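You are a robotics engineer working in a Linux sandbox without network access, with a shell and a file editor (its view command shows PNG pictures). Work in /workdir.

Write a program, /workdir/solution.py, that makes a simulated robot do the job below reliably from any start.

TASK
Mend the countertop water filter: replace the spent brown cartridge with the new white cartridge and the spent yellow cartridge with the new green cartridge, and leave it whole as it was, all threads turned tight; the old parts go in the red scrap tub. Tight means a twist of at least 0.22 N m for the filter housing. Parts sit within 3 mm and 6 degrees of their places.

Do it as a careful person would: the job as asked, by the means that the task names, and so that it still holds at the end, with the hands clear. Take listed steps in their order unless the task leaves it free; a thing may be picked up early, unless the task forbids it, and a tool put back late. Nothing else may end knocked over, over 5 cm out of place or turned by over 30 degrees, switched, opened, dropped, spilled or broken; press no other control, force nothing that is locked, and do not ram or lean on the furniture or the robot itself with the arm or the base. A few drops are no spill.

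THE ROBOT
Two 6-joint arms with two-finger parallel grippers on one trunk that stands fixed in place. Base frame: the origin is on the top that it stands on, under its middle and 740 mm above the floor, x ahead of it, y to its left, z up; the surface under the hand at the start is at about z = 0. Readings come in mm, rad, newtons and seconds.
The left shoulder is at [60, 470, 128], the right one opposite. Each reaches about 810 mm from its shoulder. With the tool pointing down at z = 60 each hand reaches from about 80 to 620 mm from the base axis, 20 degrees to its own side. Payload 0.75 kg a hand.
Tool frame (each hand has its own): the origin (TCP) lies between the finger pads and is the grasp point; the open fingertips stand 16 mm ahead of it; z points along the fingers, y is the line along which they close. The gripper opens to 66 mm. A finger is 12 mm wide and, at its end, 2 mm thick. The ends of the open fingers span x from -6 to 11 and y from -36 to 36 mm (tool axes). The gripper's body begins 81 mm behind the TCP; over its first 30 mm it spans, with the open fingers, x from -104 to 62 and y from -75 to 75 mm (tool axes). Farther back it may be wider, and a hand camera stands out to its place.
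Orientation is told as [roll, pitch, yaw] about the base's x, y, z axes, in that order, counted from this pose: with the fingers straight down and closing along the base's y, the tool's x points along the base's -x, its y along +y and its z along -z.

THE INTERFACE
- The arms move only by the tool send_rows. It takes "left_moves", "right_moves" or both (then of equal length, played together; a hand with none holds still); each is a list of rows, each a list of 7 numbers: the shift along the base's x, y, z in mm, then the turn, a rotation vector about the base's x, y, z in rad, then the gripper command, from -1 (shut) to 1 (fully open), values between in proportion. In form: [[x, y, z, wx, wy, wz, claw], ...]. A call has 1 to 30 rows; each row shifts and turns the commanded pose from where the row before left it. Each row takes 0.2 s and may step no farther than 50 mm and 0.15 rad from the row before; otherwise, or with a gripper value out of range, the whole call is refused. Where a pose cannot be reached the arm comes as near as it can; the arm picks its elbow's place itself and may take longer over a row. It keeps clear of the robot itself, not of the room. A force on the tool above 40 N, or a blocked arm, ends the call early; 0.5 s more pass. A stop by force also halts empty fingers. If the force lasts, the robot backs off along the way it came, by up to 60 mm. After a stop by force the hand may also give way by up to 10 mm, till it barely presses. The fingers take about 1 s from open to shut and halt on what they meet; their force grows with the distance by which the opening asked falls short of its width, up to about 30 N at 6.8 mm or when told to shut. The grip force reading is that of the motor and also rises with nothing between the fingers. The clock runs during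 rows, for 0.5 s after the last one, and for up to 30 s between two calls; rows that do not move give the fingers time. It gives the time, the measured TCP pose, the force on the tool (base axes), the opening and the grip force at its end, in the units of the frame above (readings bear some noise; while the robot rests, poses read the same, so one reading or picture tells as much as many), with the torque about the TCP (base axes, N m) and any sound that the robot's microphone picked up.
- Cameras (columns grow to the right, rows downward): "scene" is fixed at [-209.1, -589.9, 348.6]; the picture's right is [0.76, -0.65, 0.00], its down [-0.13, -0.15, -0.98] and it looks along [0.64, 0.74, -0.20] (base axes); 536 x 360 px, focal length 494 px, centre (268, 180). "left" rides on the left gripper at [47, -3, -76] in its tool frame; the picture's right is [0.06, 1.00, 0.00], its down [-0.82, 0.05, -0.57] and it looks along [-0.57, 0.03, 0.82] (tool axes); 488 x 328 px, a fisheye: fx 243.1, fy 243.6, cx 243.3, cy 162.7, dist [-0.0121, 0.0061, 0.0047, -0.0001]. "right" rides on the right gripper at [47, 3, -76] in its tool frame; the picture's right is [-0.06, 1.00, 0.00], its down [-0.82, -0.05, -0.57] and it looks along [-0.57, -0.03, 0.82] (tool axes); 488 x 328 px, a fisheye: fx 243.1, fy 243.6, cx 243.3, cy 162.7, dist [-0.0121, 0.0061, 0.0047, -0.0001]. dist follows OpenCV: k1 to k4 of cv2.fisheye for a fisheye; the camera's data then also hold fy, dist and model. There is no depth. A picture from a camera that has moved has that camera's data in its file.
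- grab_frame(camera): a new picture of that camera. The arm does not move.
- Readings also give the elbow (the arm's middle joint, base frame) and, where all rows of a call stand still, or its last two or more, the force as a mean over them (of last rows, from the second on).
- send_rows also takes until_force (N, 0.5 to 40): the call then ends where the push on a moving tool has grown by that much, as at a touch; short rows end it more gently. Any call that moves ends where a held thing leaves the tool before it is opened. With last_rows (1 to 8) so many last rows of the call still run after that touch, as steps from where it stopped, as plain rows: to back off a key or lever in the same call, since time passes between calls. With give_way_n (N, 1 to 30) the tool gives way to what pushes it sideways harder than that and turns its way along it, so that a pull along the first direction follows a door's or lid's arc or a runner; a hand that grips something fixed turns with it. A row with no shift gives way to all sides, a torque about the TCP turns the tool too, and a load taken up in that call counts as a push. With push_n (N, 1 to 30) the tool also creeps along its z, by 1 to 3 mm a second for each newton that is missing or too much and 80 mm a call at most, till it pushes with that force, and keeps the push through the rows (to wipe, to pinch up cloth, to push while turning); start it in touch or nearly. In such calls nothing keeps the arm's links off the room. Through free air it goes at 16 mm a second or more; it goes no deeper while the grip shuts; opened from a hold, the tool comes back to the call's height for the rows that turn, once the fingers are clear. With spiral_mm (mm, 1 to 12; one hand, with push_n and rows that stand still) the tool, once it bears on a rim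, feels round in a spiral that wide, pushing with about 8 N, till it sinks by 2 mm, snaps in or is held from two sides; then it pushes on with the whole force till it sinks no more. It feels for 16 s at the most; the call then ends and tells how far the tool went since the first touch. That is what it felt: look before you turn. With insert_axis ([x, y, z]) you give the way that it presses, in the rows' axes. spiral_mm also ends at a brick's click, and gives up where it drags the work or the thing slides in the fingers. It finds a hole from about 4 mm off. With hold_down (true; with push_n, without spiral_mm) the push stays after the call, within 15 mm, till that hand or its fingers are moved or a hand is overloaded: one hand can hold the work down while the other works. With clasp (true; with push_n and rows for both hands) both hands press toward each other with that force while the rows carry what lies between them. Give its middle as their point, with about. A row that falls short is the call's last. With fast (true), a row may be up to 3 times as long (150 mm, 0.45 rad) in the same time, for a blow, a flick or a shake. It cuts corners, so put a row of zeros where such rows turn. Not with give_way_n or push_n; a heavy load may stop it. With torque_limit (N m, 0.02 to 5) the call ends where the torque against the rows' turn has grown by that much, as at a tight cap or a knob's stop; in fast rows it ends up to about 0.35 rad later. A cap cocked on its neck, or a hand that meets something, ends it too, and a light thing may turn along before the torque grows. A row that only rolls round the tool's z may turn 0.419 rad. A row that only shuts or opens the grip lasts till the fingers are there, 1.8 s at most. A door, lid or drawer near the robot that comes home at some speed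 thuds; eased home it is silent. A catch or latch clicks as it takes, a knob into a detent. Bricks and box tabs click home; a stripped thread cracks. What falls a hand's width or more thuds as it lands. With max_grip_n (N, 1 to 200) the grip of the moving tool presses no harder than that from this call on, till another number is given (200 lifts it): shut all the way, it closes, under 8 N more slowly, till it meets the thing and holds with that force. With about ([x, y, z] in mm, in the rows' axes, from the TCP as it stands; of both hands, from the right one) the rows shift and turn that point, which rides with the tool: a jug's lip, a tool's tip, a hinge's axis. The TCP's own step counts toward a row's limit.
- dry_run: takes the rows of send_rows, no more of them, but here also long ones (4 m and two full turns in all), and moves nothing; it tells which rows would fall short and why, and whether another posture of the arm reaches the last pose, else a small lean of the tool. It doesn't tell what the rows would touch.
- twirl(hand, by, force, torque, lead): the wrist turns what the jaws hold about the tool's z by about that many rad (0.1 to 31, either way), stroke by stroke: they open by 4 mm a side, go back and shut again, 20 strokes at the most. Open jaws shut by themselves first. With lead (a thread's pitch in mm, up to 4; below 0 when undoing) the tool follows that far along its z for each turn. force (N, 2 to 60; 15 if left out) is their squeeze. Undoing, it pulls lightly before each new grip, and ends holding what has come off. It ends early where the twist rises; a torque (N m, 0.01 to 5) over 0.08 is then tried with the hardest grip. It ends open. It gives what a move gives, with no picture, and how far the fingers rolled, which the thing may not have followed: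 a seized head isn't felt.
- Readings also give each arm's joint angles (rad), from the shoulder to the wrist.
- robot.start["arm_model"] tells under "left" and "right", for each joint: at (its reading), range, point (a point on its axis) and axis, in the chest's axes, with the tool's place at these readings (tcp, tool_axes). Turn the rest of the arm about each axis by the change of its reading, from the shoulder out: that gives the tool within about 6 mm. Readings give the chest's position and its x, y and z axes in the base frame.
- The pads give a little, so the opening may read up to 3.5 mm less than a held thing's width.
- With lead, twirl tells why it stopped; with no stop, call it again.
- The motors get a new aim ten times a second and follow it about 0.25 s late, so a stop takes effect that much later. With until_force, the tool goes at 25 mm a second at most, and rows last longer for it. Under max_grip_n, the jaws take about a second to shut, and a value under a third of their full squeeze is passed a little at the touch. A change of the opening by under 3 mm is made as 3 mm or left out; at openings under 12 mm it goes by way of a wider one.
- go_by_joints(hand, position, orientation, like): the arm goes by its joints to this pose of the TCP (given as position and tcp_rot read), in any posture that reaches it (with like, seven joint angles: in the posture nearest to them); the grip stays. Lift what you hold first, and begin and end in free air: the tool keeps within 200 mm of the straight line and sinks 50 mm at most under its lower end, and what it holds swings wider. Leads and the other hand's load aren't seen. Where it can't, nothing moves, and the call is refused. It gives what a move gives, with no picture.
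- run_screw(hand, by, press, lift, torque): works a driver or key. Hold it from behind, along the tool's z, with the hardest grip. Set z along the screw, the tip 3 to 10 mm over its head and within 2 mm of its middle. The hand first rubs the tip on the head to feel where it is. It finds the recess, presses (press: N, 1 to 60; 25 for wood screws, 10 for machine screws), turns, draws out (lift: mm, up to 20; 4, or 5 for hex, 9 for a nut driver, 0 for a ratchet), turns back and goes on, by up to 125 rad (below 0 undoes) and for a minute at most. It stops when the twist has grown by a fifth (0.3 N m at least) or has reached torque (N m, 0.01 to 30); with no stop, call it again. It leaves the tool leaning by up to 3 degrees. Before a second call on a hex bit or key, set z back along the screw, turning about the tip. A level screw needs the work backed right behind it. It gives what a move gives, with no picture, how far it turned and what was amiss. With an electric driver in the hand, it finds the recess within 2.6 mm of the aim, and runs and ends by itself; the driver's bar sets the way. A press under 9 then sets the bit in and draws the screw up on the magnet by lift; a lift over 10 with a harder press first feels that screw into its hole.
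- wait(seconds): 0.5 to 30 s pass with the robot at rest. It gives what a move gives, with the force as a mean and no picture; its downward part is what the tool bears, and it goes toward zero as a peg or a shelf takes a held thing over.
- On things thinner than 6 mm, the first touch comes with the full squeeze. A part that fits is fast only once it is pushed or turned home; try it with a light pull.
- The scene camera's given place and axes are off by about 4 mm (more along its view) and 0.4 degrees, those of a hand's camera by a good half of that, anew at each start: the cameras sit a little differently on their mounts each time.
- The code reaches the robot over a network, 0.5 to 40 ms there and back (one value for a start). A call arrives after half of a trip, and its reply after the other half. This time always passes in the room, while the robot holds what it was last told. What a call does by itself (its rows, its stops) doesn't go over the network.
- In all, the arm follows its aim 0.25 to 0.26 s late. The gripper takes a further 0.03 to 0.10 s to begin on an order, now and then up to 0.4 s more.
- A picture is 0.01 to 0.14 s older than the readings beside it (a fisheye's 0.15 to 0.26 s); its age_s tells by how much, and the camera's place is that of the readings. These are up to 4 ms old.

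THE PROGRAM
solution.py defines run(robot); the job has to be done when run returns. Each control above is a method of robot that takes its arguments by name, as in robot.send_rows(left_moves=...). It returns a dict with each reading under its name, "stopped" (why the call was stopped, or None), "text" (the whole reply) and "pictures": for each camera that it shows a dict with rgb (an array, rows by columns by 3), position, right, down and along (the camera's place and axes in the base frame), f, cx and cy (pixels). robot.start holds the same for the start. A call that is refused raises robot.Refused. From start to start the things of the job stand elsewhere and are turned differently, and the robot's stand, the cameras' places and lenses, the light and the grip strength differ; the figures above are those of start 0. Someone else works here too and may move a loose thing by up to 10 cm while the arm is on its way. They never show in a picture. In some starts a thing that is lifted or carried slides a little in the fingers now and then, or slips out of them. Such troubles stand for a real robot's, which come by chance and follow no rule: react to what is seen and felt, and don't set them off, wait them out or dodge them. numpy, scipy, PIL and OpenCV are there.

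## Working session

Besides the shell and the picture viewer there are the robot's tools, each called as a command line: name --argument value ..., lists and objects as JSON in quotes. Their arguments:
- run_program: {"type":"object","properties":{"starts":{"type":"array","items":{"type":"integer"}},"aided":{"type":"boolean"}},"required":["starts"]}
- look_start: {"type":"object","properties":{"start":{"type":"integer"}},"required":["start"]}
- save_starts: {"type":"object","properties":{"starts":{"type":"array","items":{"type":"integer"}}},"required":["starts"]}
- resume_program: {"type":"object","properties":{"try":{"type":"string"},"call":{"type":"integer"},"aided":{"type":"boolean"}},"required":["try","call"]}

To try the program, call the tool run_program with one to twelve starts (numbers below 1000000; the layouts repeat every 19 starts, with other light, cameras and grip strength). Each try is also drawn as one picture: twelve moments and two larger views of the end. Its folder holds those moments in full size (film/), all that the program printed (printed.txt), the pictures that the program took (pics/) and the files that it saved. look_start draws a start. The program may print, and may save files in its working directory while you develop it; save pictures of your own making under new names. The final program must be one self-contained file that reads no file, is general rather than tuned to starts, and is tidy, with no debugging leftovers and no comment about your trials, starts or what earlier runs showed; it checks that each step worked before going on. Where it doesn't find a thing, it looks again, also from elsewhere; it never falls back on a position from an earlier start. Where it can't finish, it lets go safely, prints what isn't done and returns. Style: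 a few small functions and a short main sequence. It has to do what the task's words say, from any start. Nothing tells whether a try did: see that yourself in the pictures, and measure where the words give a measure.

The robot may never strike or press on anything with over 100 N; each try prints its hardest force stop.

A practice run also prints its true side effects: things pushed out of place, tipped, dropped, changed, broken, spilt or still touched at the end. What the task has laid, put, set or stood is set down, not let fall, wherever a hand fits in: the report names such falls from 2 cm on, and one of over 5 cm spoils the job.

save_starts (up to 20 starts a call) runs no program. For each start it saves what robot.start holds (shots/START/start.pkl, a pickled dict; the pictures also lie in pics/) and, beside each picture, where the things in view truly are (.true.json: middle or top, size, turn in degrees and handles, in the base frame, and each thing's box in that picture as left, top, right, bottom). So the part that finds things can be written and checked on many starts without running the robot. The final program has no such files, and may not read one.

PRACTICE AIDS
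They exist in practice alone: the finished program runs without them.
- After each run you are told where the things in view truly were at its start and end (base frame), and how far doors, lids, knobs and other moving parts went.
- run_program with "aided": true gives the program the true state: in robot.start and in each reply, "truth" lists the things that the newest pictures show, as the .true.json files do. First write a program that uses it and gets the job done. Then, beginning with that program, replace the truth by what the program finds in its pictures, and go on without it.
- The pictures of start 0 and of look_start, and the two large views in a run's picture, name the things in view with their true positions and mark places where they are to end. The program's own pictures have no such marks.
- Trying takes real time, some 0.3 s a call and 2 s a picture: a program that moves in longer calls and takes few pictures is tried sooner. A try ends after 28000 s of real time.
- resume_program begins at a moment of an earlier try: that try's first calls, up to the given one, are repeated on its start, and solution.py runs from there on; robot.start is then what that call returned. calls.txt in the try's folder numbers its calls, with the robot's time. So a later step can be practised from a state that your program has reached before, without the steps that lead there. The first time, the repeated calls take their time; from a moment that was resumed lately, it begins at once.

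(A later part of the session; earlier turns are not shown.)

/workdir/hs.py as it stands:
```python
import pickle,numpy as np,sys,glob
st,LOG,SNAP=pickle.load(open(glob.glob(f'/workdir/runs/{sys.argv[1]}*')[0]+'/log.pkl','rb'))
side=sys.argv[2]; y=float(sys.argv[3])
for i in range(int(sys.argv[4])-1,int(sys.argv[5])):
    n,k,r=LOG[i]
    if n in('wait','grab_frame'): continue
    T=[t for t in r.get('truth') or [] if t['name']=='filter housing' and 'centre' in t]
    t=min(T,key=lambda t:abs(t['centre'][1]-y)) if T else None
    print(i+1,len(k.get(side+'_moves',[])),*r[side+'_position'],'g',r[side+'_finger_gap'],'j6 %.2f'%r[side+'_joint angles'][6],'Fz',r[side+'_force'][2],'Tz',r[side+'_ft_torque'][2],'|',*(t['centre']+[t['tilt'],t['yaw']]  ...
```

resume_program --try "runs/014_start6" --call 200 --aided true

```text
start 6: the program ran to its end; ended at 441 s after 65 calls; force stops 0; side effects: wf housing0 is still touched; picture: runs/015_start6/film.png
truly, at the start (base frame, mm): red seal middle [250.0, 115.0, 40.0], turned -90.0 degrees; white cartridge middle [32.0, 309.0, 48.0], turned 117.0 degrees; red seal middle [250.0, 30.0, 40.0], turned -90.0 degrees; black cartridge middle [250.0, 30.0, 86.0], turned -90.0 degrees; red seal middle [250.0, -55.0, 40.0], turned -90.0 degrees; green cartridge middle [122.0, 221.0, 48.0], turned 103.0 degrees; filter housing middle [250.0, 115.0, 98.0], turned -90.0 degrees; filter housing middle [250.0, 30.0, 98.0], turned -90.0 degrees; filter housing middle [250.0, -55.0, 98.0], turned -90.0 degrees; filter spout middle [250.0, -165.0, 125.0], turned -90.0 degrees; spent brown cartridge middle [250.0, 115.0, 86.0], turned -90.0 degrees; spent yellow cartridge middle [250.0, -55.0, 86.0], turned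 -90.0 degrees; red scrap tub top [318.0, 311.0, 4.0], turned -72.0 degrees; seal board middle [390.0, -140.0, 13.0], turned -90.0 degrees; red scrap tub middle [318.0, 311.0, 20.0], turned -72.0 degrees; filter base middle [250.0, 9.0, 30.0], turned -90.0 degrees
truly, at the end (base frame, mm): red seal middle [249.0, 117.0, 40.0], turned -90.0 degrees; white cartridge middle [249.0, 117.0, 86.0], turned 57.0 degrees; red seal middle [249.0, 32.0, 40.0], turned -90.0 degrees; black cartridge middle [249.0, 32.0, 86.0], turned -90.0 degrees; red seal middle [250.0, -53.0, 40.0], turned -90.0 degrees; green cartridge middle [122.0, 221.0, 48.0], turned 103.0 degrees; filter housing middle [248.0, 121.0, 118.0], turned 69.0 degrees; filter housing middle [249.0, 32.0, 98.0], turned -89.0 degrees; filter housing middle [250.0, -53.0, 98.0], turned -89.0 degrees; filter spout middle [251.0, -163.0, 125.0], turned -90.0 degrees; spent brown cartridge middle [306.0, 311.0, 21.0], turned 18.0 degrees; spent yellow cartridge middle [250.0, -53.0, 86.0], turned -90.0 degrees; red scrap tub top [318.0, 311.0, 4.0], turned -72.0 degrees; filter base middle [249.0, 11.0, 30.0], turned -90.0 degrees; red scrap tub middle [318.0, 311.0, 20.0], turned -72.0 degrees; leaflet middle [553.0, 139.0, 133.0], turned -88.0 degrees

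still tip [259.8 114.   40.2] F [-1.5, 3.3, -1.2] Tz 0.04 g 52.2 j6 1.00 ([255.0, 123.0, 108.0], 6, 34.0) 
in tip [256.4 116.1  40.9] F [-5.2, 7.3, -1.7] Tz 0.13 g 52.2 j6 -0.00 ([253.0, 121.0, 109.0], 2, -22.0) 
out tip [262.9 118.1  41.7] F [-1.1, 3.7, 4.5] Tz -0.17 g 52.2 j6 1.60 ([256.0, 126.0, 110.0], 5, 68.0) 
up tip [261.6 118.7  44.7] F [-2.1, 5.2, -4.0] Tz -0.08 g 52.2 j6 1.60 ([255.0, 127.0, 112.0], 5, 69.0) 
up tip [261.5 119.1  51. ] F [-0.6, 2.7, -6.4] Tz 0.01 g 52.2 j6 1.60 ([255.0, 127.0, 119.0], 5, 69.0) 
--- (0, 0) tip [254.4 115.4  58.6] F [-0.8, 1.9, -1.1] Tz -0.05 g 52.2 j6 1.03 ([252.0, 118.0, 116.0], 3, 34.0) 
   18 s left joints allow a turn about the tool's z of: [4.014, -1.92] | the left tool went since the first touch: [-2.7, -1.6, -5.0]
spiral tip [253.4 112.9  46.6] F [3.9, 4.4, 15.3] Tz -0.05 g 52.2 j6 1.06 ([249.0, 116.0, 107.0], 0, 35.0) 
still tip [253.3 113.1  46. ] F [4.0, 2.7, 15.9] Tz -0.03 g 52.2 j6 1.06 ([249.0, 116.0, 107.0], 0, 35.0) 
in tip [254. 118.  45.] F [-1.8, 13.0, 11.8] Tz 0.19 g 52.4 j6 0.07 ([249.0, 116.0, 107.0], 0, -21.0) 
out tip [252.9 109.1  44. ] F [2.9, 4.1, 11.7] Tz -0.1 g 52.4 j6 1.67 ([247.0, 115.0, 108.0], 2, 69.0) 
up tip [252.5 108.8  44.8] F [-1.4, 10.4, -2.8] Tz -0.08 g 52.2 j6 1.67 ([247.0, 115.0, 108.0], 3, 69.0) 
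up tip [243.4 107.4  50.2] F [-2.3, 5.8, -5.7] Tz 0.0 g 52.2 j6 1.67 ([240.0, 113.0, 113.0], 3, 69.0) 
--- (4, 3) tip [260.1 116.9  62.2] F [-2.7, 2.4, 2.0] Tz -0.1 g 52.2 j6 1.01 ([255.0, 120.0, 123.0], 2, 34.0) 
   15 s left joints allow a turn about the tool's z of: [4.014, -1.92] | the left tool went since the first touch: [-10.3, -0.8, -6.9] | stopped in row 2 (left hand): it sank and bears again, or is held from two sides; the commanded pose is now the measured one
spiral tip [255.8 112.8  42.3] F [-2.5, 5.0, -4.8] Tz 0.08 g 52.4 j6 1.08 ([249.0, 117.0, 107.0], 0, 35.0) stopped in row 2 (left hand): it sank and bears again, or is
still tip [255.6 113.3  42.3] F [-2.9, 4.4, -5.2] Tz 0.06 g 52.4 j6 1.08 ([249.0, 117.0, 107.0], 0, 35.0) 
in tip [256.3 116.3  42.7] F [-1.3, 4.2, -1.2] Tz 0.12 g 52.4 j6 0.09 ([249.0, 117.0, 107.0], 0, -21.0) 
out tip [255.9 114.   44.1] F [-1.2, 3.7, 1.0] Tz -0.12 g 52.2 j6 1.67 ([248.0, 120.0, 108.0], 3, 69.0) 
up tip [254.3 116.3  46.8] F [-2.9, 6.8, -5.2] Tz -0.09 g 52.2 j6 1.68 ([248.0, 121.0, 111.0], 2, 69.0) 
up tip [254.4 116.6  53.4] F [-0.8, 3.6, -4.5] Tz -0.07 g 52.2 j6 1.68 ([248.0, 121.0, 118.0], 2, 69.0) 
calls 65 time 441.1 cpu 2
```

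```bash
cd /workdir && head -22 runs/015_start6/printed.txt | cut -c1-230 | sed 's/left joints allow.*\] | the/the/'
```

```text
--- (3, -3) tip [258.4 110.6  61.8] F [0.1, -2.1, 3.8] Tz 0.1 g 52.6 j6 1.01 ([255.0, 113.0, 116.0], 1, 28.0) 
   13 s the left tool went since the first touch: [-6.9, 1.5, -4.2] | stopped in row 2 (left hand): it sank and bears again, or is held from two sides; the commanded
spiral tip [254.8 111.1  51.7] F [-0.4, 0.2, -2.7] Tz 0.04 g 52.4 j6 1.04 ([250.0, 115.0, 107.0], 0, 31.0) stopped in row 2 (left hand): it sank and bears again, or is
still tip [254.8 111.1  51.7] F [-0.1, 0.9, -2.4] Tz 0.09 g 52.4 j6 1.04 ([250.0, 115.0, 107.0], 0, 31.0) 
in tip [254.5 112.8  50.8] F [-0.9, 4.0, -2.0] Tz 0.15 g 52.4 j6 0.04 ([250.0, 115.0, 107.0], 0, -25.0) 
out tip [256.1 110.9  52.3] F [-2.0, 4.9, -4.3] Tz -0.12 g 52.4 j6 1.63 ([250.0, 116.0, 107.0], 1, 65.0) 
up tip [254.5 115.4  56.3] F [-1.8, 6.1, -4.9] Tz -0.04 g 52.4 j6 1.64 ([248.0, 119.0, 112.0], 1, 65.0) 
up tip [254.4 115.6  62.6] F [-2.0, 2.4, -5.8] Tz -0.02 g 52.4 j6 1.64 ([248.0, 120.0, 118.0], 1, 65.0) 
--- (-4, 0) tip [251.1 112.7  61.9] F [4.1, -7.5, -1.3] Tz 0.1 g 52.4 j6 1.02 ([247.0, 115.0, 117.0], 1, 30.0) 
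   18 s the left tool went since the first touch: [0.0, 0.6, -2.9]
spiral tip [255.9 109.   49.3] F [7.6, -20.5, 10.7] Tz 0.13 g 52.8 j6 0.96 ([250.0, 115.0, 107.0], 0, 27.0) 
still tip [255.4 108.6  50.1] F [7.7, -19.4, 10.3] Tz 0.11 g 52.8 j6 0.96 ([250.0, 115.0, 107.0], 0, 27.0) 
in tip [259.1 112.5  47.2] F [6.7, -16.8, 9.7] Tz 0.23 g 52.4 j6 -0.01 ([250.0, 115.0, 107.0], 0, -27.0) 
out tip [251.2 110.6  46.3] F [2.8, -8.8, 4.0] Tz -0.18 g 52.2 j6 1.53 ([249.0, 119.0, 108.0], 4, 61.0) 
up tip [249.  122.9  47.9] F [-0.6, 1.7, -1.5] Tz -0.1 g 52.8 j6 1.54 ([248.0, 127.0, 109.0], 6, 62.0) 
up tip [247.6 125.4  51.6] F [-1.6, 1.9, -6.1] Tz -0.06 g 52.8 j6 1.54 ([247.0, 129.0, 113.0], 5, 62.0) 
--- (0, 4) tip [256.2 117.9  62.2] F [4.5, -11.0, 1.5] Tz 0.09 g 52.8 j6 1.01 ([254.0, 122.0, 122.0], 4, 32.0) 
   5 s the left tool went since the first touch: [-1.2, -0.7, -7.9] | stopped in row 2 (left hand): it sank and bears again, or is held from two sides; the commanded
spiral tip [260.3 114.2  40.1] F [-1.9, 3.3, -1.8] Tz 0.04 g 52.2 j6 1.00 ([255.0, 123.0, 108.0], 6, 34.0) stopped in row 2 (left hand): it sank and bears again, or is
still tip [259.8 114.   40.2] F [-1.5, 3.3, -1.2] Tz 0.04 g 52.2 j6 1.00 ([255.0, 123.0, 108.0], 6, 34.0) 
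in tip [256.4 116.1  40.9] F [-5.2, 7.3, -1.7] Tz 0.13 g 52.2 j6 -0.00 ([253.0, 121.0, 109.0], 2, -22.0) 
out tip [262.9 118.1  41.7] F [-1.1, 3.7, 4.5] Tz -0.17 g 52.2 j6 1.60 ([256.0, 126.0, 110.0], 5, 68.0) 
```

```bash
cd /workdir && python3 hs.py 014_start3 right -155 456 488 | grep -v ' g 6[56]'; grep 'stopped in' runs/014_start3/trace.txt | cut -c1-100; for r in "014_start5 left 15" "014_start4 left 15" "014_start5 right -155" "014_start4 right -155" "013_start0 left 65" "013_start0 right -105"; do set -- $r; c=$(grep -A30 "close_housing $2" runs/$1/trace.txt -A70 | grep -m1 ' lower ' | sed 's/^\[\([0-9]*\) .*/\1/'); echo "$r $c"; python3 hs.py $1 $2 $3 $((c-3)) $((c+4)) | sed 's/.*|//' | tr '\n' '|'; echo; done
```

```text
458 2 300.5 -155.3 156.0 g 53.0 j6 0.93 Fz 1.8 Tz 0.11 | 300.0 -155.0 119.0 1 -23.0
459 4 301.8 -154.3 147.9 g 53.0 j6 0.93 Fz 2.8 Tz 0.03 | 301.0 -154.0 111.0 1 -23.0
460 3 301.1 -155.3 144.1 g 53.0 j6 0.93 Fz 6.2 Tz 0.08 | 300.0 -155.0 107.0 0 -23.0
461 3 301.1 -155.3 144.1 g 53.0 j6 0.93 Fz 13.5 Tz 0.06 | 300.0 -155.0 107.0 0 -23.0
462 2 301.1 -155.3 144.1 g 53.0 j6 0.93 Fz -2.4 Tz -0.11 | 300.0 -155.0 107.0 0 -23.0
465 2 303.1 -154.1 144.7 g 52.2 j6 -2.84 Fz -0.1 Tz 0.03 | 300.0 -155.0 107.0 0 -22.0
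466 16 302.2 -153.4 143.7 g 52.5 j6 2.84 Fz 2.6 Tz 0.13 | 300.0 -155.0 104.0 0 12.0
469 2 303.2 -154.0 143.5 g 53.0 j6 -2.84 Fz 1.4 Tz -0.2 | 300.0 -155.0 104.0 0 12.0
470 16 302.1 -152.8 141.7 g 53.0 j6 2.84 Fz 3.0 Tz 0.17 | 300.0 -155.0 102.0 0 45.0
473 2 302.8 -154.3 141.6 g 52.2 j6 -2.84 Fz 0.2 Tz -0.01 | 300.0 -155.0 102.0 0 45.0
474 16 302.0 -154.0 139.6 g 52.5 j6 2.84 Fz 1.1 Tz 0.12 | 300.0 -155.0 99.0 0 81.0
477 2 302.6 -154.5 139.5 g 53.0 j6 -2.84 Fz 1.3 Tz -0.17 | 300.0 -155.0 99.0 0 80.0
478 3 303.0 -155.4 139.3 g 53.0 j6 -2.03 Fz 0.8 Tz 0.14 | 300.0 -155.0 99.0 0 35.0
479 30 301.3 -154.6 138.6 g 53.2 j6 -0.89 Fz -0.2 Tz -0.23 | 300.0 -155.0 98.0 0 -26.0
480 1 301.3 -154.7 138.6 g 52.5 j6 -0.86 Fz 0.5 Tz 0.15 | 300.0 -155.0 98.0 0 -20.0
481 1 301.3 -154.7 138.6 g 52.5 j6 -0.83 Fz 0.0 Tz 0.14 | 300.0 -155.0 98.0 0 -22.0
482 1 301.3 -154.7 138.6 g 52.5 j6 -0.79 Fz -0.3 Tz 0.28 | 300.0 -155.0 98.0 0 -24.0
483 1 301.4 -154.7 138.5 g 52.5 j6 -0.75 Fz 0.5 Tz 0.34 | 300.0 -155.0 98.0 0 -26.0
484 1 301.3 -154.7 138.5 g 53.5 j6 -0.71 Fz 0.9 Tz 0.16 | 300.0 -155.0 98.0 0 -17.0
485 1 301.3 -154.7 138.5 g 53.5 j6 -0.67 Fz 0.4 Tz 0.15 | 300.0 -155.0 98.0 0 -20.0
486 1 301.4 -154.7 138.5 g 53.5 j6 -0.63 Fz 2.3 Tz 0.14 | 300.0 -155.0 98.0 0 -22.0
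487 1 301.4 -154.7 138.5 g 53.5 j6 -0.59 Fz 2.0 Tz 0.21 | 300.0 -155.0 98.0 0 -24.0
488 2 301.4 -154.8 138.5 g 53.2 j6 -0.59 Fz -9.9 Tz -0.16 | 300.0 -155.0 98.0 0 -22.0
[293 t=504]    ! send_rows stopped in row 18 (left hand): the torque grew by the amount asked; the c
[479 t=816]    ! send_rows stopped in row 17 (right hand): the torque grew by the amount asked; the 
[549 t=947]    ! send_rows stopped in row 20 (right hand): the torque grew by the amount asked; the 
014_start5 left 15 216
 301.0 17.0 118.0 1 34.0| 302.0 15.0 119.0 1 34.0| 302.0 14.0 111.0 2 34.0| 302.0 14.0 111.0 2 34.0| 302.0 14.0 111.0 2 34.0| 300.0 15.0 107.0 0 94.0| 300.0 15.0 107.0 0 94.0| 300.0 15.0 107.0 0 95.0|
014_start4 left 15 246
 302.0 15.0 122.0 1 31.0| 302.0 15.0 122.0 1 31.0| 300.0 15.0 107.0 0 31.0| 300.0 15.0 107.0 0 31.0| 300.0 15.0 107.0 0 31.0| 300.0 15.0 107.0 0 31.0| 300.0 15.0 107.0 0 31.0| 300.0 15.0 107.0 0 32.0|
014_start5 right -155 400
 302.0 -155.0 124.0 1 -78.0| 301.0 -155.0 110.0 1 -78.0| 300.0 -155.0 107.0 0 -78.0| 300.0 -155.0 107.0 0 -78.0| 300.0 -155.0 107.0 0 -78.0| 300.0 -155.0 107.0 0 -78.0| 300.0 -155.0 107.0 0 -78.0| 300.0 -155.0 107.0 0 -78.0|
014_start4 right -155 434
 301.0 -155.0 121.0 0 -84.0| 300.0 -155.0 111.0 0 -84.0| 300.0 -155.0 107.0 0 -83.0| 300.0 -155.0 107.0 0 -83.0| 300.0 -155.0 107.0 0 -83.0| 300.0 -155.0 107.0 0 -83.0| 300.0 -155.0 107.0 0 -83.0| 299.0 -155.0 107.0 1 -83.0|
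013_start0 left 65 212
 351.0 67.0 114.0 1 23.0| 351.0 67.0 111.0 1 22.0| 353.0 67.0 110.0 0 23.0| 354.0 67.0 110.0 0 23.0| 350.0 65.0 107.0 0 22.0| 350.0 65.0 107.0 0 22.0| 350.0 65.0 107.0 0 24.0|
013_start0 right -105 376
 352.0 -105.0 121.0 0 -80.0| 353.0 -105.0 112.0 0 -80.0| 354.0 -105.0 110.0 1 -80.0| 356.0 -106.0 109.0 3 -80.0| 355.0 -106.0 109.0 3 -80.0| 350.0 -105.0 107.0 0 -58.0| 350.0 -105.0 107.0 0 -58.0| 350.0 -105.0 107.0 0 -57.0|
```

```bash
cd /workdir && ls && wc -l src/*.py && cat src/1_head.py src/2_arm.py
```

```text
body.py
build.sh
bund.py
bx.sh
core.py
dev.py
dev2.py
dims.py
exp
exp.py
fit0.py
fit1.py
hs.py
mont.py
off.py
pics
runs
shots
sm.py
solution.py
src
start0
t1.py
t2.py
t3.py
t4.py
t5.py
t6.py
t7.py
t_survey.py
tr.sh
v
viz.py
x1.py
   75 src/1_head.py
  230 src/2_arm.py
  402 src/3_vision.py
   78 src/4_world.py
  112 src/5_moves.py
  137 src/6_looks.py
  326 src/7_skills.py
   88 src/9_dev.py
 1448 total
"""Replace the two spent cartridges of the countertop water filter.

The hand cameras survey the table; the filter's known shape serves to calibrate
both arms.  For each cartridge the nearer arm unscrews and parks the housing, lays
the spent cartridge in the tub, seats the new one and screws the housing tight.
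What one arm can't reach is passed to the other by way of the table.
Lengths are in mm, angles in rad, places in the base frame.
"""
import itertools

import cv2
import numpy as np
from scipy.optimize import least_squares
from scipy.spatial.transform import Rotation

UP = np.array([0.0, 0.0, 1.0])
DOWN = np.diag([-1.0, 1.0, -1.0])   # tool axes with the fingers straight down
OPEN = 66.0

# The filter's frame lies on the table under the middle socket, with y toward the inlet.
BASE_HALF_WIDTH, BASE_ENDS, BASE_TOP, BASE_FILLET = 55.1, (-195.6, 135.3), 38.0, 8.0
SOCKETS = {"yellow": -85.0, "black": 0.0, "brown": 85.0}
LABEL_X, LABEL_HALF = -41.2, (7.1, 18.1)
NECK_TOP, SEAL_TOP, SPOUT_Y = 58.0, 42.0, -165.0
THREAD_RISE, THREAD_TURN = 9.0, 6 * np.pi
CARTRIDGE, HOUSING = (16.5, 95.0), (27.0, 112.0)   # radius, length
COLLAR = (29.5, -3.0), (25.3, 5.0), (21.5, 14.0)   # radius and height outside, on and inside a housing's white ring
TUB_SIZE, TUB_FLOOR = np.array([160.0, 125.0, 40.0]), 4.0
TABLE_EDGE = -70.0
SEEN = 0.4     # the evidence from which on a thing counts as seen
TIGHT = 0.55   # N m as read, which includes the wrist's friction
GRIP_DEPTH, STROKE = 15.0, 5.7   # from a thing's top to the TCP; the last joint's range


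class Trouble(Exception):
    """A step that can't be done."""


def rot(vector):
    return Rotation.from_rotvec(vector).as_matrix()


def unrot(matrix):
    return Rotation.from_matrix(matrix).as_rotvec()


def norm(vectors):
    return np.linalg.norm(vectors, axis=-1)


def unit(vectors):
    return vectors / (norm(vectors)[..., None] + 1e-9)


def ramp(values, low, high):
    return np.clip((values - low) / (high - low), 0, 1)


def lattice(*axes):
    return np.stack(np.meshgrid(*axes, indexing="ij"), -1).reshape(-1, len(axes))


def level(angles):
    return np.stack([np.cos(angles), np.sin(angles), np.zeros_like(angles)], -1)


def placed(pose, points):
    """Base-frame places of points given in the frame of a flat pose (x, y, yaw)."""
    return np.asarray(points, float) @ rot(UP * pose[2]).T + [pose[0], pose[1], 0]


def relative(pose, points):
    return (np.asarray(points, float) - [pose[0], pose[1], 0]) @ rot(UP * pose[2])


# ---------------------------------------------------------------- arms

class Arm:
    """One arm: its kinematics, its calibration and moves that allow for joint friction."""

    JOINTS = [0, 1, 3, 4, 5, 6]
    STILL = np.array([1.5, 3.0, 2.5, 2.5, 2.5, 8.0]) * 1e-3   # joint errors not worth a move

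    def __init__(self, robot, side):
        self.robot, self.side = robot, side
        start, model = robot.start, robot.start["arm_model"][side]
        chest, origin = np.array(start["chest axes"]).T, np.array(start["chest position"])
        self.q0, self.limits = (np.array(model[key])[self.JOINTS] for key in ("at", "range"))
        self.points = np.array(model["point"])[self.JOINTS] @ chest.T + origin
        self.axes = unit(np.array(model["axis"])[self.JOINTS] @ chest.T)
        self.tool = rot(unrot(chest @ np.array(model["tool_axes"]).T)), chest @ model["tcp"] + origin
        self.shoulder, self.hand = self.points[1], norm(self.tool[1] - self.points[4])
        self.span = norm(np.diff(self.points[[1, 2, 4]], axis=0)).sum() - 8   # from shoulder to wrist at most
        self.spin = np.sign(self.axes[5] @ self.tool[0][:, 2])   # the last joint's way about the tool's z
        self.calibration = np.zeros(12)   # joint offsets, then the camera's turn and shift on its mount
        self.lag_up = np.array([5.0, -5.0, -3.0, 2.0, 2.0, 6.0]) * 1e-3   # command less angle, by direction
        self.lag_down = np.array([-6.0, -22.0, -18.0, -2.0, -1.0, -6.0]) * 1e-3
        self.opening, self.held = OPEN, None
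        self.note(start)
        self.command, self.synced = self.angles.copy(), False
        picture = start["pictures"][side]
        R = Rotation.from_euler("xyz", start[side + "_tcp_rot"]).as_matrix() @ DOWN
        camera = rot(unrot(np.array([picture[key] for key in ("right", "down", "along")]).T))
        self.mount = R.T @ camera, R.T @ (np.array(picture["position"]) - start[side + "_position"])

    def note(self, reply):
        self.reply = reply
        self.angles = np.array(reply[self.side + "_joint angles"])[self.JOINTS]
        self.gap, self.torque = reply[self.side + "_finger_gap"], reply[self.side + "_ft_torque"][2]
        if reply["stopped"]:
            self.command, self.synced = self.angles.copy(), False

    @property
    def q(self):
        """The true joint angles."""
        return self.angles + self.calibration[:6]

    def chain(self, q):
        """Tool axes, TCP, joint axes and joint points for one or many postures."""
        q = np.asarray(q)
        turns = rot((self.axes * (q - self.q0)[..., None]).reshape(-1, 3)).reshape(*q.shape, 3, 3)
        R, shift = np.broadcast_to(np.eye(3), (*q.shape[:-1], 3, 3)), 0.0
        axes, points = [], []
        for j, (axis, point) in enumerate(zip(self.axes, self.points)):
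            axes.append(R @ axis)
            points.append(R @ point + shift)
            R = R @ turns[..., j, :, :]
            shift = points[-1] - R @ point
        return R @ self.tool[0], R @ self.tool[1] + shift, np.stack(axes, -2), np.stack(points, -2)

    def pose(self, q=None):
        return self.chain(self.q if q is None else q)[:2]

    def camera(self, angles, calibration):
        R, p = self.pose(angles + calibration[:6])
        return R @ rot(calibration[6:9]) @ self.mount[0], p + R @ (self.mount[1] + calibration[9:])

    def solve(self, R, p, seed=None):
        """The posture that puts the tool at a pose, or None."""
        wrist = p - R[:, 2] * self.hand - self.shoulder
        if norm(wrist) > self.span:
            return None
        if seed is None:
            was = self.points[4] - self.shoulder
            swing = np.arctan2(np.cross(was, wrist) @ self.axes[0], was[:2] @ wrist[:2])
            q = np.array([self.q0[0] + swing, 0.1, 1.4, 0.0, 1.6, 0.0])
            twist = self.pose(q)[0].T @ R
            q[5] = np.arctan2(twist[1, 0] - twist[0, 1], twist[0, 0] + twist[1, 1]) * self.spin
        else:
            q = np.array(seed)
        for _ in range(30):
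            now, tcp, axes, points = self.chain(q)
            jacobian = np.vstack([np.cross(axes, tcp - points).T / 300, axes.T])
            error = np.r_[(p - tcp) / 300, unrot(R @ now.T)]
            if norm(error) < 1e-4:
                if seed is None:
                    q[5] = (q[5] + np.pi) % (2 * np.pi) - np.pi
                reading = q - self.calibration[:6]
                inside = (reading > self.limits[:, 0] + 0.06) & (reading < self.limits[:, 1] - 0.06)
                return q if inside.all() else None
            step = np.linalg.solve(jacobian.T @ jacobian + 1e-6 * np.eye(6), jacobian.T @ error)
            q += step * min(1, 0.4 / abs(step).max())
        return None

    def reach(self, R, p, seed=None, most=0.3):
        """Like solve, but where the arm is too short the tool leans about its tip."""
        for lean in np.arange(0, most + 0.005, 0.01):
            leaning = rot(lean * unit(np.cross(p - self.shoulder, UP))) @ R
            q = self.solve(leaning, p + (R - leaning) @ self.tip, seed)
            if q is not None or norm(p - R[:, 2] * self.hand - self.shoulder) < self.span:
                return q
        return None

    @property
    def tip(self):
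        """The foot of what is held, or else the TCP, in the tool's frame."""
        return self.held.in_hand[0] if self.held else np.zeros(3)

    @property
    def tip_place(self):
        R, p = self.pose()
        return p + R @ self.tip

    def holds(self, thing):
        return abs(self.gap - 2 * thing.radius + 2) < 4

    def sync(self):
        """Make the robot's commanded pose known again; only in free air."""
        if not self.synced:
            command = self.angles + (self.lag_up + self.lag_down) / 2
            R, p = self.pose(command)
            self.note(self.robot.go_by_joints(
                hand=self.side, position=p.tolist(), like=self.reply[self.side + "_joint angles"],
                orientation=Rotation.from_matrix(R @ DOWN.T).as_euler("xyz").tolist()))
            self.command, self.synced = command, True

    def send(self, commands, **options):
        """Play commanded joint angles, one set a row. False if the robot stopped early."""
        R, p = self.pose(np.vstack([self.command, commands]))
        rows = np.c_[np.diff(p, axis=0), unrot(R[1:] @ R[:-1].transpose(0, 2, 1)),
                     np.full(len(commands), 2 * self.opening / OPEN - 1)]
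        for first in range(0, len(rows), 30):
            reply = self.robot.send_rows(**{self.side + "_moves": rows[first:first + 30].tolist()}, **options)
            self.command = np.array(commands[:first + 30][-1])
            self.note(reply)
            if reply["stopped"]:
                return False
        return True

    def follow(self, postures, learn=True):
        """Pass through postures, one a row, leading each joint by its friction lag."""
        before, reached, lag = self.angles, self.q, self.command - self.angles
        commands = []
        for q in postures:
            moves = abs(q - reached) > self.STILL
            lag = np.where(moves, np.where(q > reached, self.lag_up, self.lag_down), lag)
            reached = np.where(moves, q, reached)
            commands.append(reached - self.calibration[:6] + lag)
        if not self.send(commands + commands[-1:]):
            raise Trouble(f"the {self.side} arm was stopped: {self.reply['stopped']}")
        if learn:
            seen, moved = self.command - self.angles, self.angles - before
            rising = lag == self.lag_up
            self.lag_up = np.where(rising & (moved > 0.002), seen, np.maximum(self.lag_up, seen))
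            self.lag_down = np.where(~rising & (moved < -0.002), seen, np.minimum(self.lag_down, seen))

    def swing(self, goal, step=28.0):
        """Go to a posture, straight in the joints."""
        R, p = self.pose(np.linspace(self.q, goal, 12))
        turn = norm(unrot(R[1:] @ R[:-1].transpose(0, 2, 1))).max()
        rows = int(11 * max(norm(np.diff(p, axis=0)).max() / step, turn / 0.095) * 1.25) + 1
        self.follow(self.q + np.outer(eased(rows), goal - self.q))

    def line(self, R, p, step=14.0, learn=True):
        """Go to a pose along a straight line."""
        R0, p0 = self.pose()
        turn, postures = unrot(R @ R0.T), [self.q]
        for part in eased(int(max(norm(p - p0) / step, norm(turn) / 0.07) * 1.25) + 1):
            postures.append(self.reach(rot(turn * part) @ R0, p0 + (p - p0) * part, postures[-1]))
            if postures[-1] is None:
                raise Trouble(f"a place is out of the {self.side} arm's reach")
        self.follow(postures[1:], learn)

    def settle(self, R, p, within=0.8):
        """Creep in free air till the tool's tip is at its place."""
        for _ in range(5):
            now, tcp, axes, points = self.chain(self.q)
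            miss = p + R @ self.tip - tcp - now @ self.tip
            tilt = 0 if self.solve(R, p, self.q) is None else norm(unrot(R @ now.T)[:2])
            levers = np.cross(axes, tcp + now @ self.tip - points)[3:5, :2]
            bend = np.linalg.lstsq(levers.T, miss[:2], rcond=0.2)[0]   # the wrist has the least friction
            if abs(miss[2]) > 4 or tilt > 0.016 or norm(miss[:2]) > 3:
                self.line(R, p)
            elif norm(miss[:2]) > within and (abs(bend) > self.STILL[3:5]).any():
                self.follow([self.q + np.r_[0, 0, 0, bend, 0]])
            else:
                return

    def shift(self, way, step=6.0):
        """Shift the commanded pose, whatever the tool touches."""
        (R, p), commands = self.pose(self.command), [self.command]
        for part in np.linspace(0, 1, int(norm(way) / step) + 2)[1:]:
            commands.append(self.reach(R, p + way * part, commands[-1]))
            if commands[-1] is None:
                raise Trouble(f"a place is out of the {self.side} arm's reach")
        if not self.send(commands[1:] + commands[-1:]):
            raise Trouble(f"the {self.side} arm was stopped: {self.reply['stopped']}")

    def lower(self, height):
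        """Go on down till the tool's tip meets something, expected at a height. Gives how far above that it is."""
        stalls = 0
        while stalls < (1 if self.tip_place[2] < height + 4 else 2) and self.tip_place[2] > height - 12:
            was = self.tip_place[2]
            self.shift(-4 * UP, 2.1)
            stalls = stalls + 1 if was - self.tip_place[2] < 1.2 else 0
        return self.tip_place[2] - height

    def relax(self):
        """Stop pressing, and stay."""
        self.send([self.angles + (self.lag_up + self.lag_down) / 2] * 2)

    def roll(self, angle, rise=0.0, step=0.38, **options):
        """Turn the last joint to an angle while the tool rises. False if the robot stopped early."""
        rows = int(abs(angle - self.command[5]) / step) + 1
        R, p = self.pose(self.command)
        goal = self.solve(R, p + UP * rise, self.command)
        goal = self.command.copy() if goal is None else goal
        goal[5] = angle
        return self.send(np.linspace(self.command, goal, rows + 1)[1:], **options)

    def grip(self, opening, **options):
        self.opening = opening
        self.send([self.command] * 2, **options)

    def look(self):
        self.note(self.robot.wait(seconds=0.5))   # a picture is older than the readings
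        return View(self, self.robot.grab_frame(camera=self.side)["pictures"][self.side])


def eased(rows):
    """Parts of the way after each row of a move that starts and ends gently."""
    parts = np.arange(1, rows + 1) / rows
    return parts - 0.25 * np.sin(2 * np.pi * parts) / (2 * np.pi)
```

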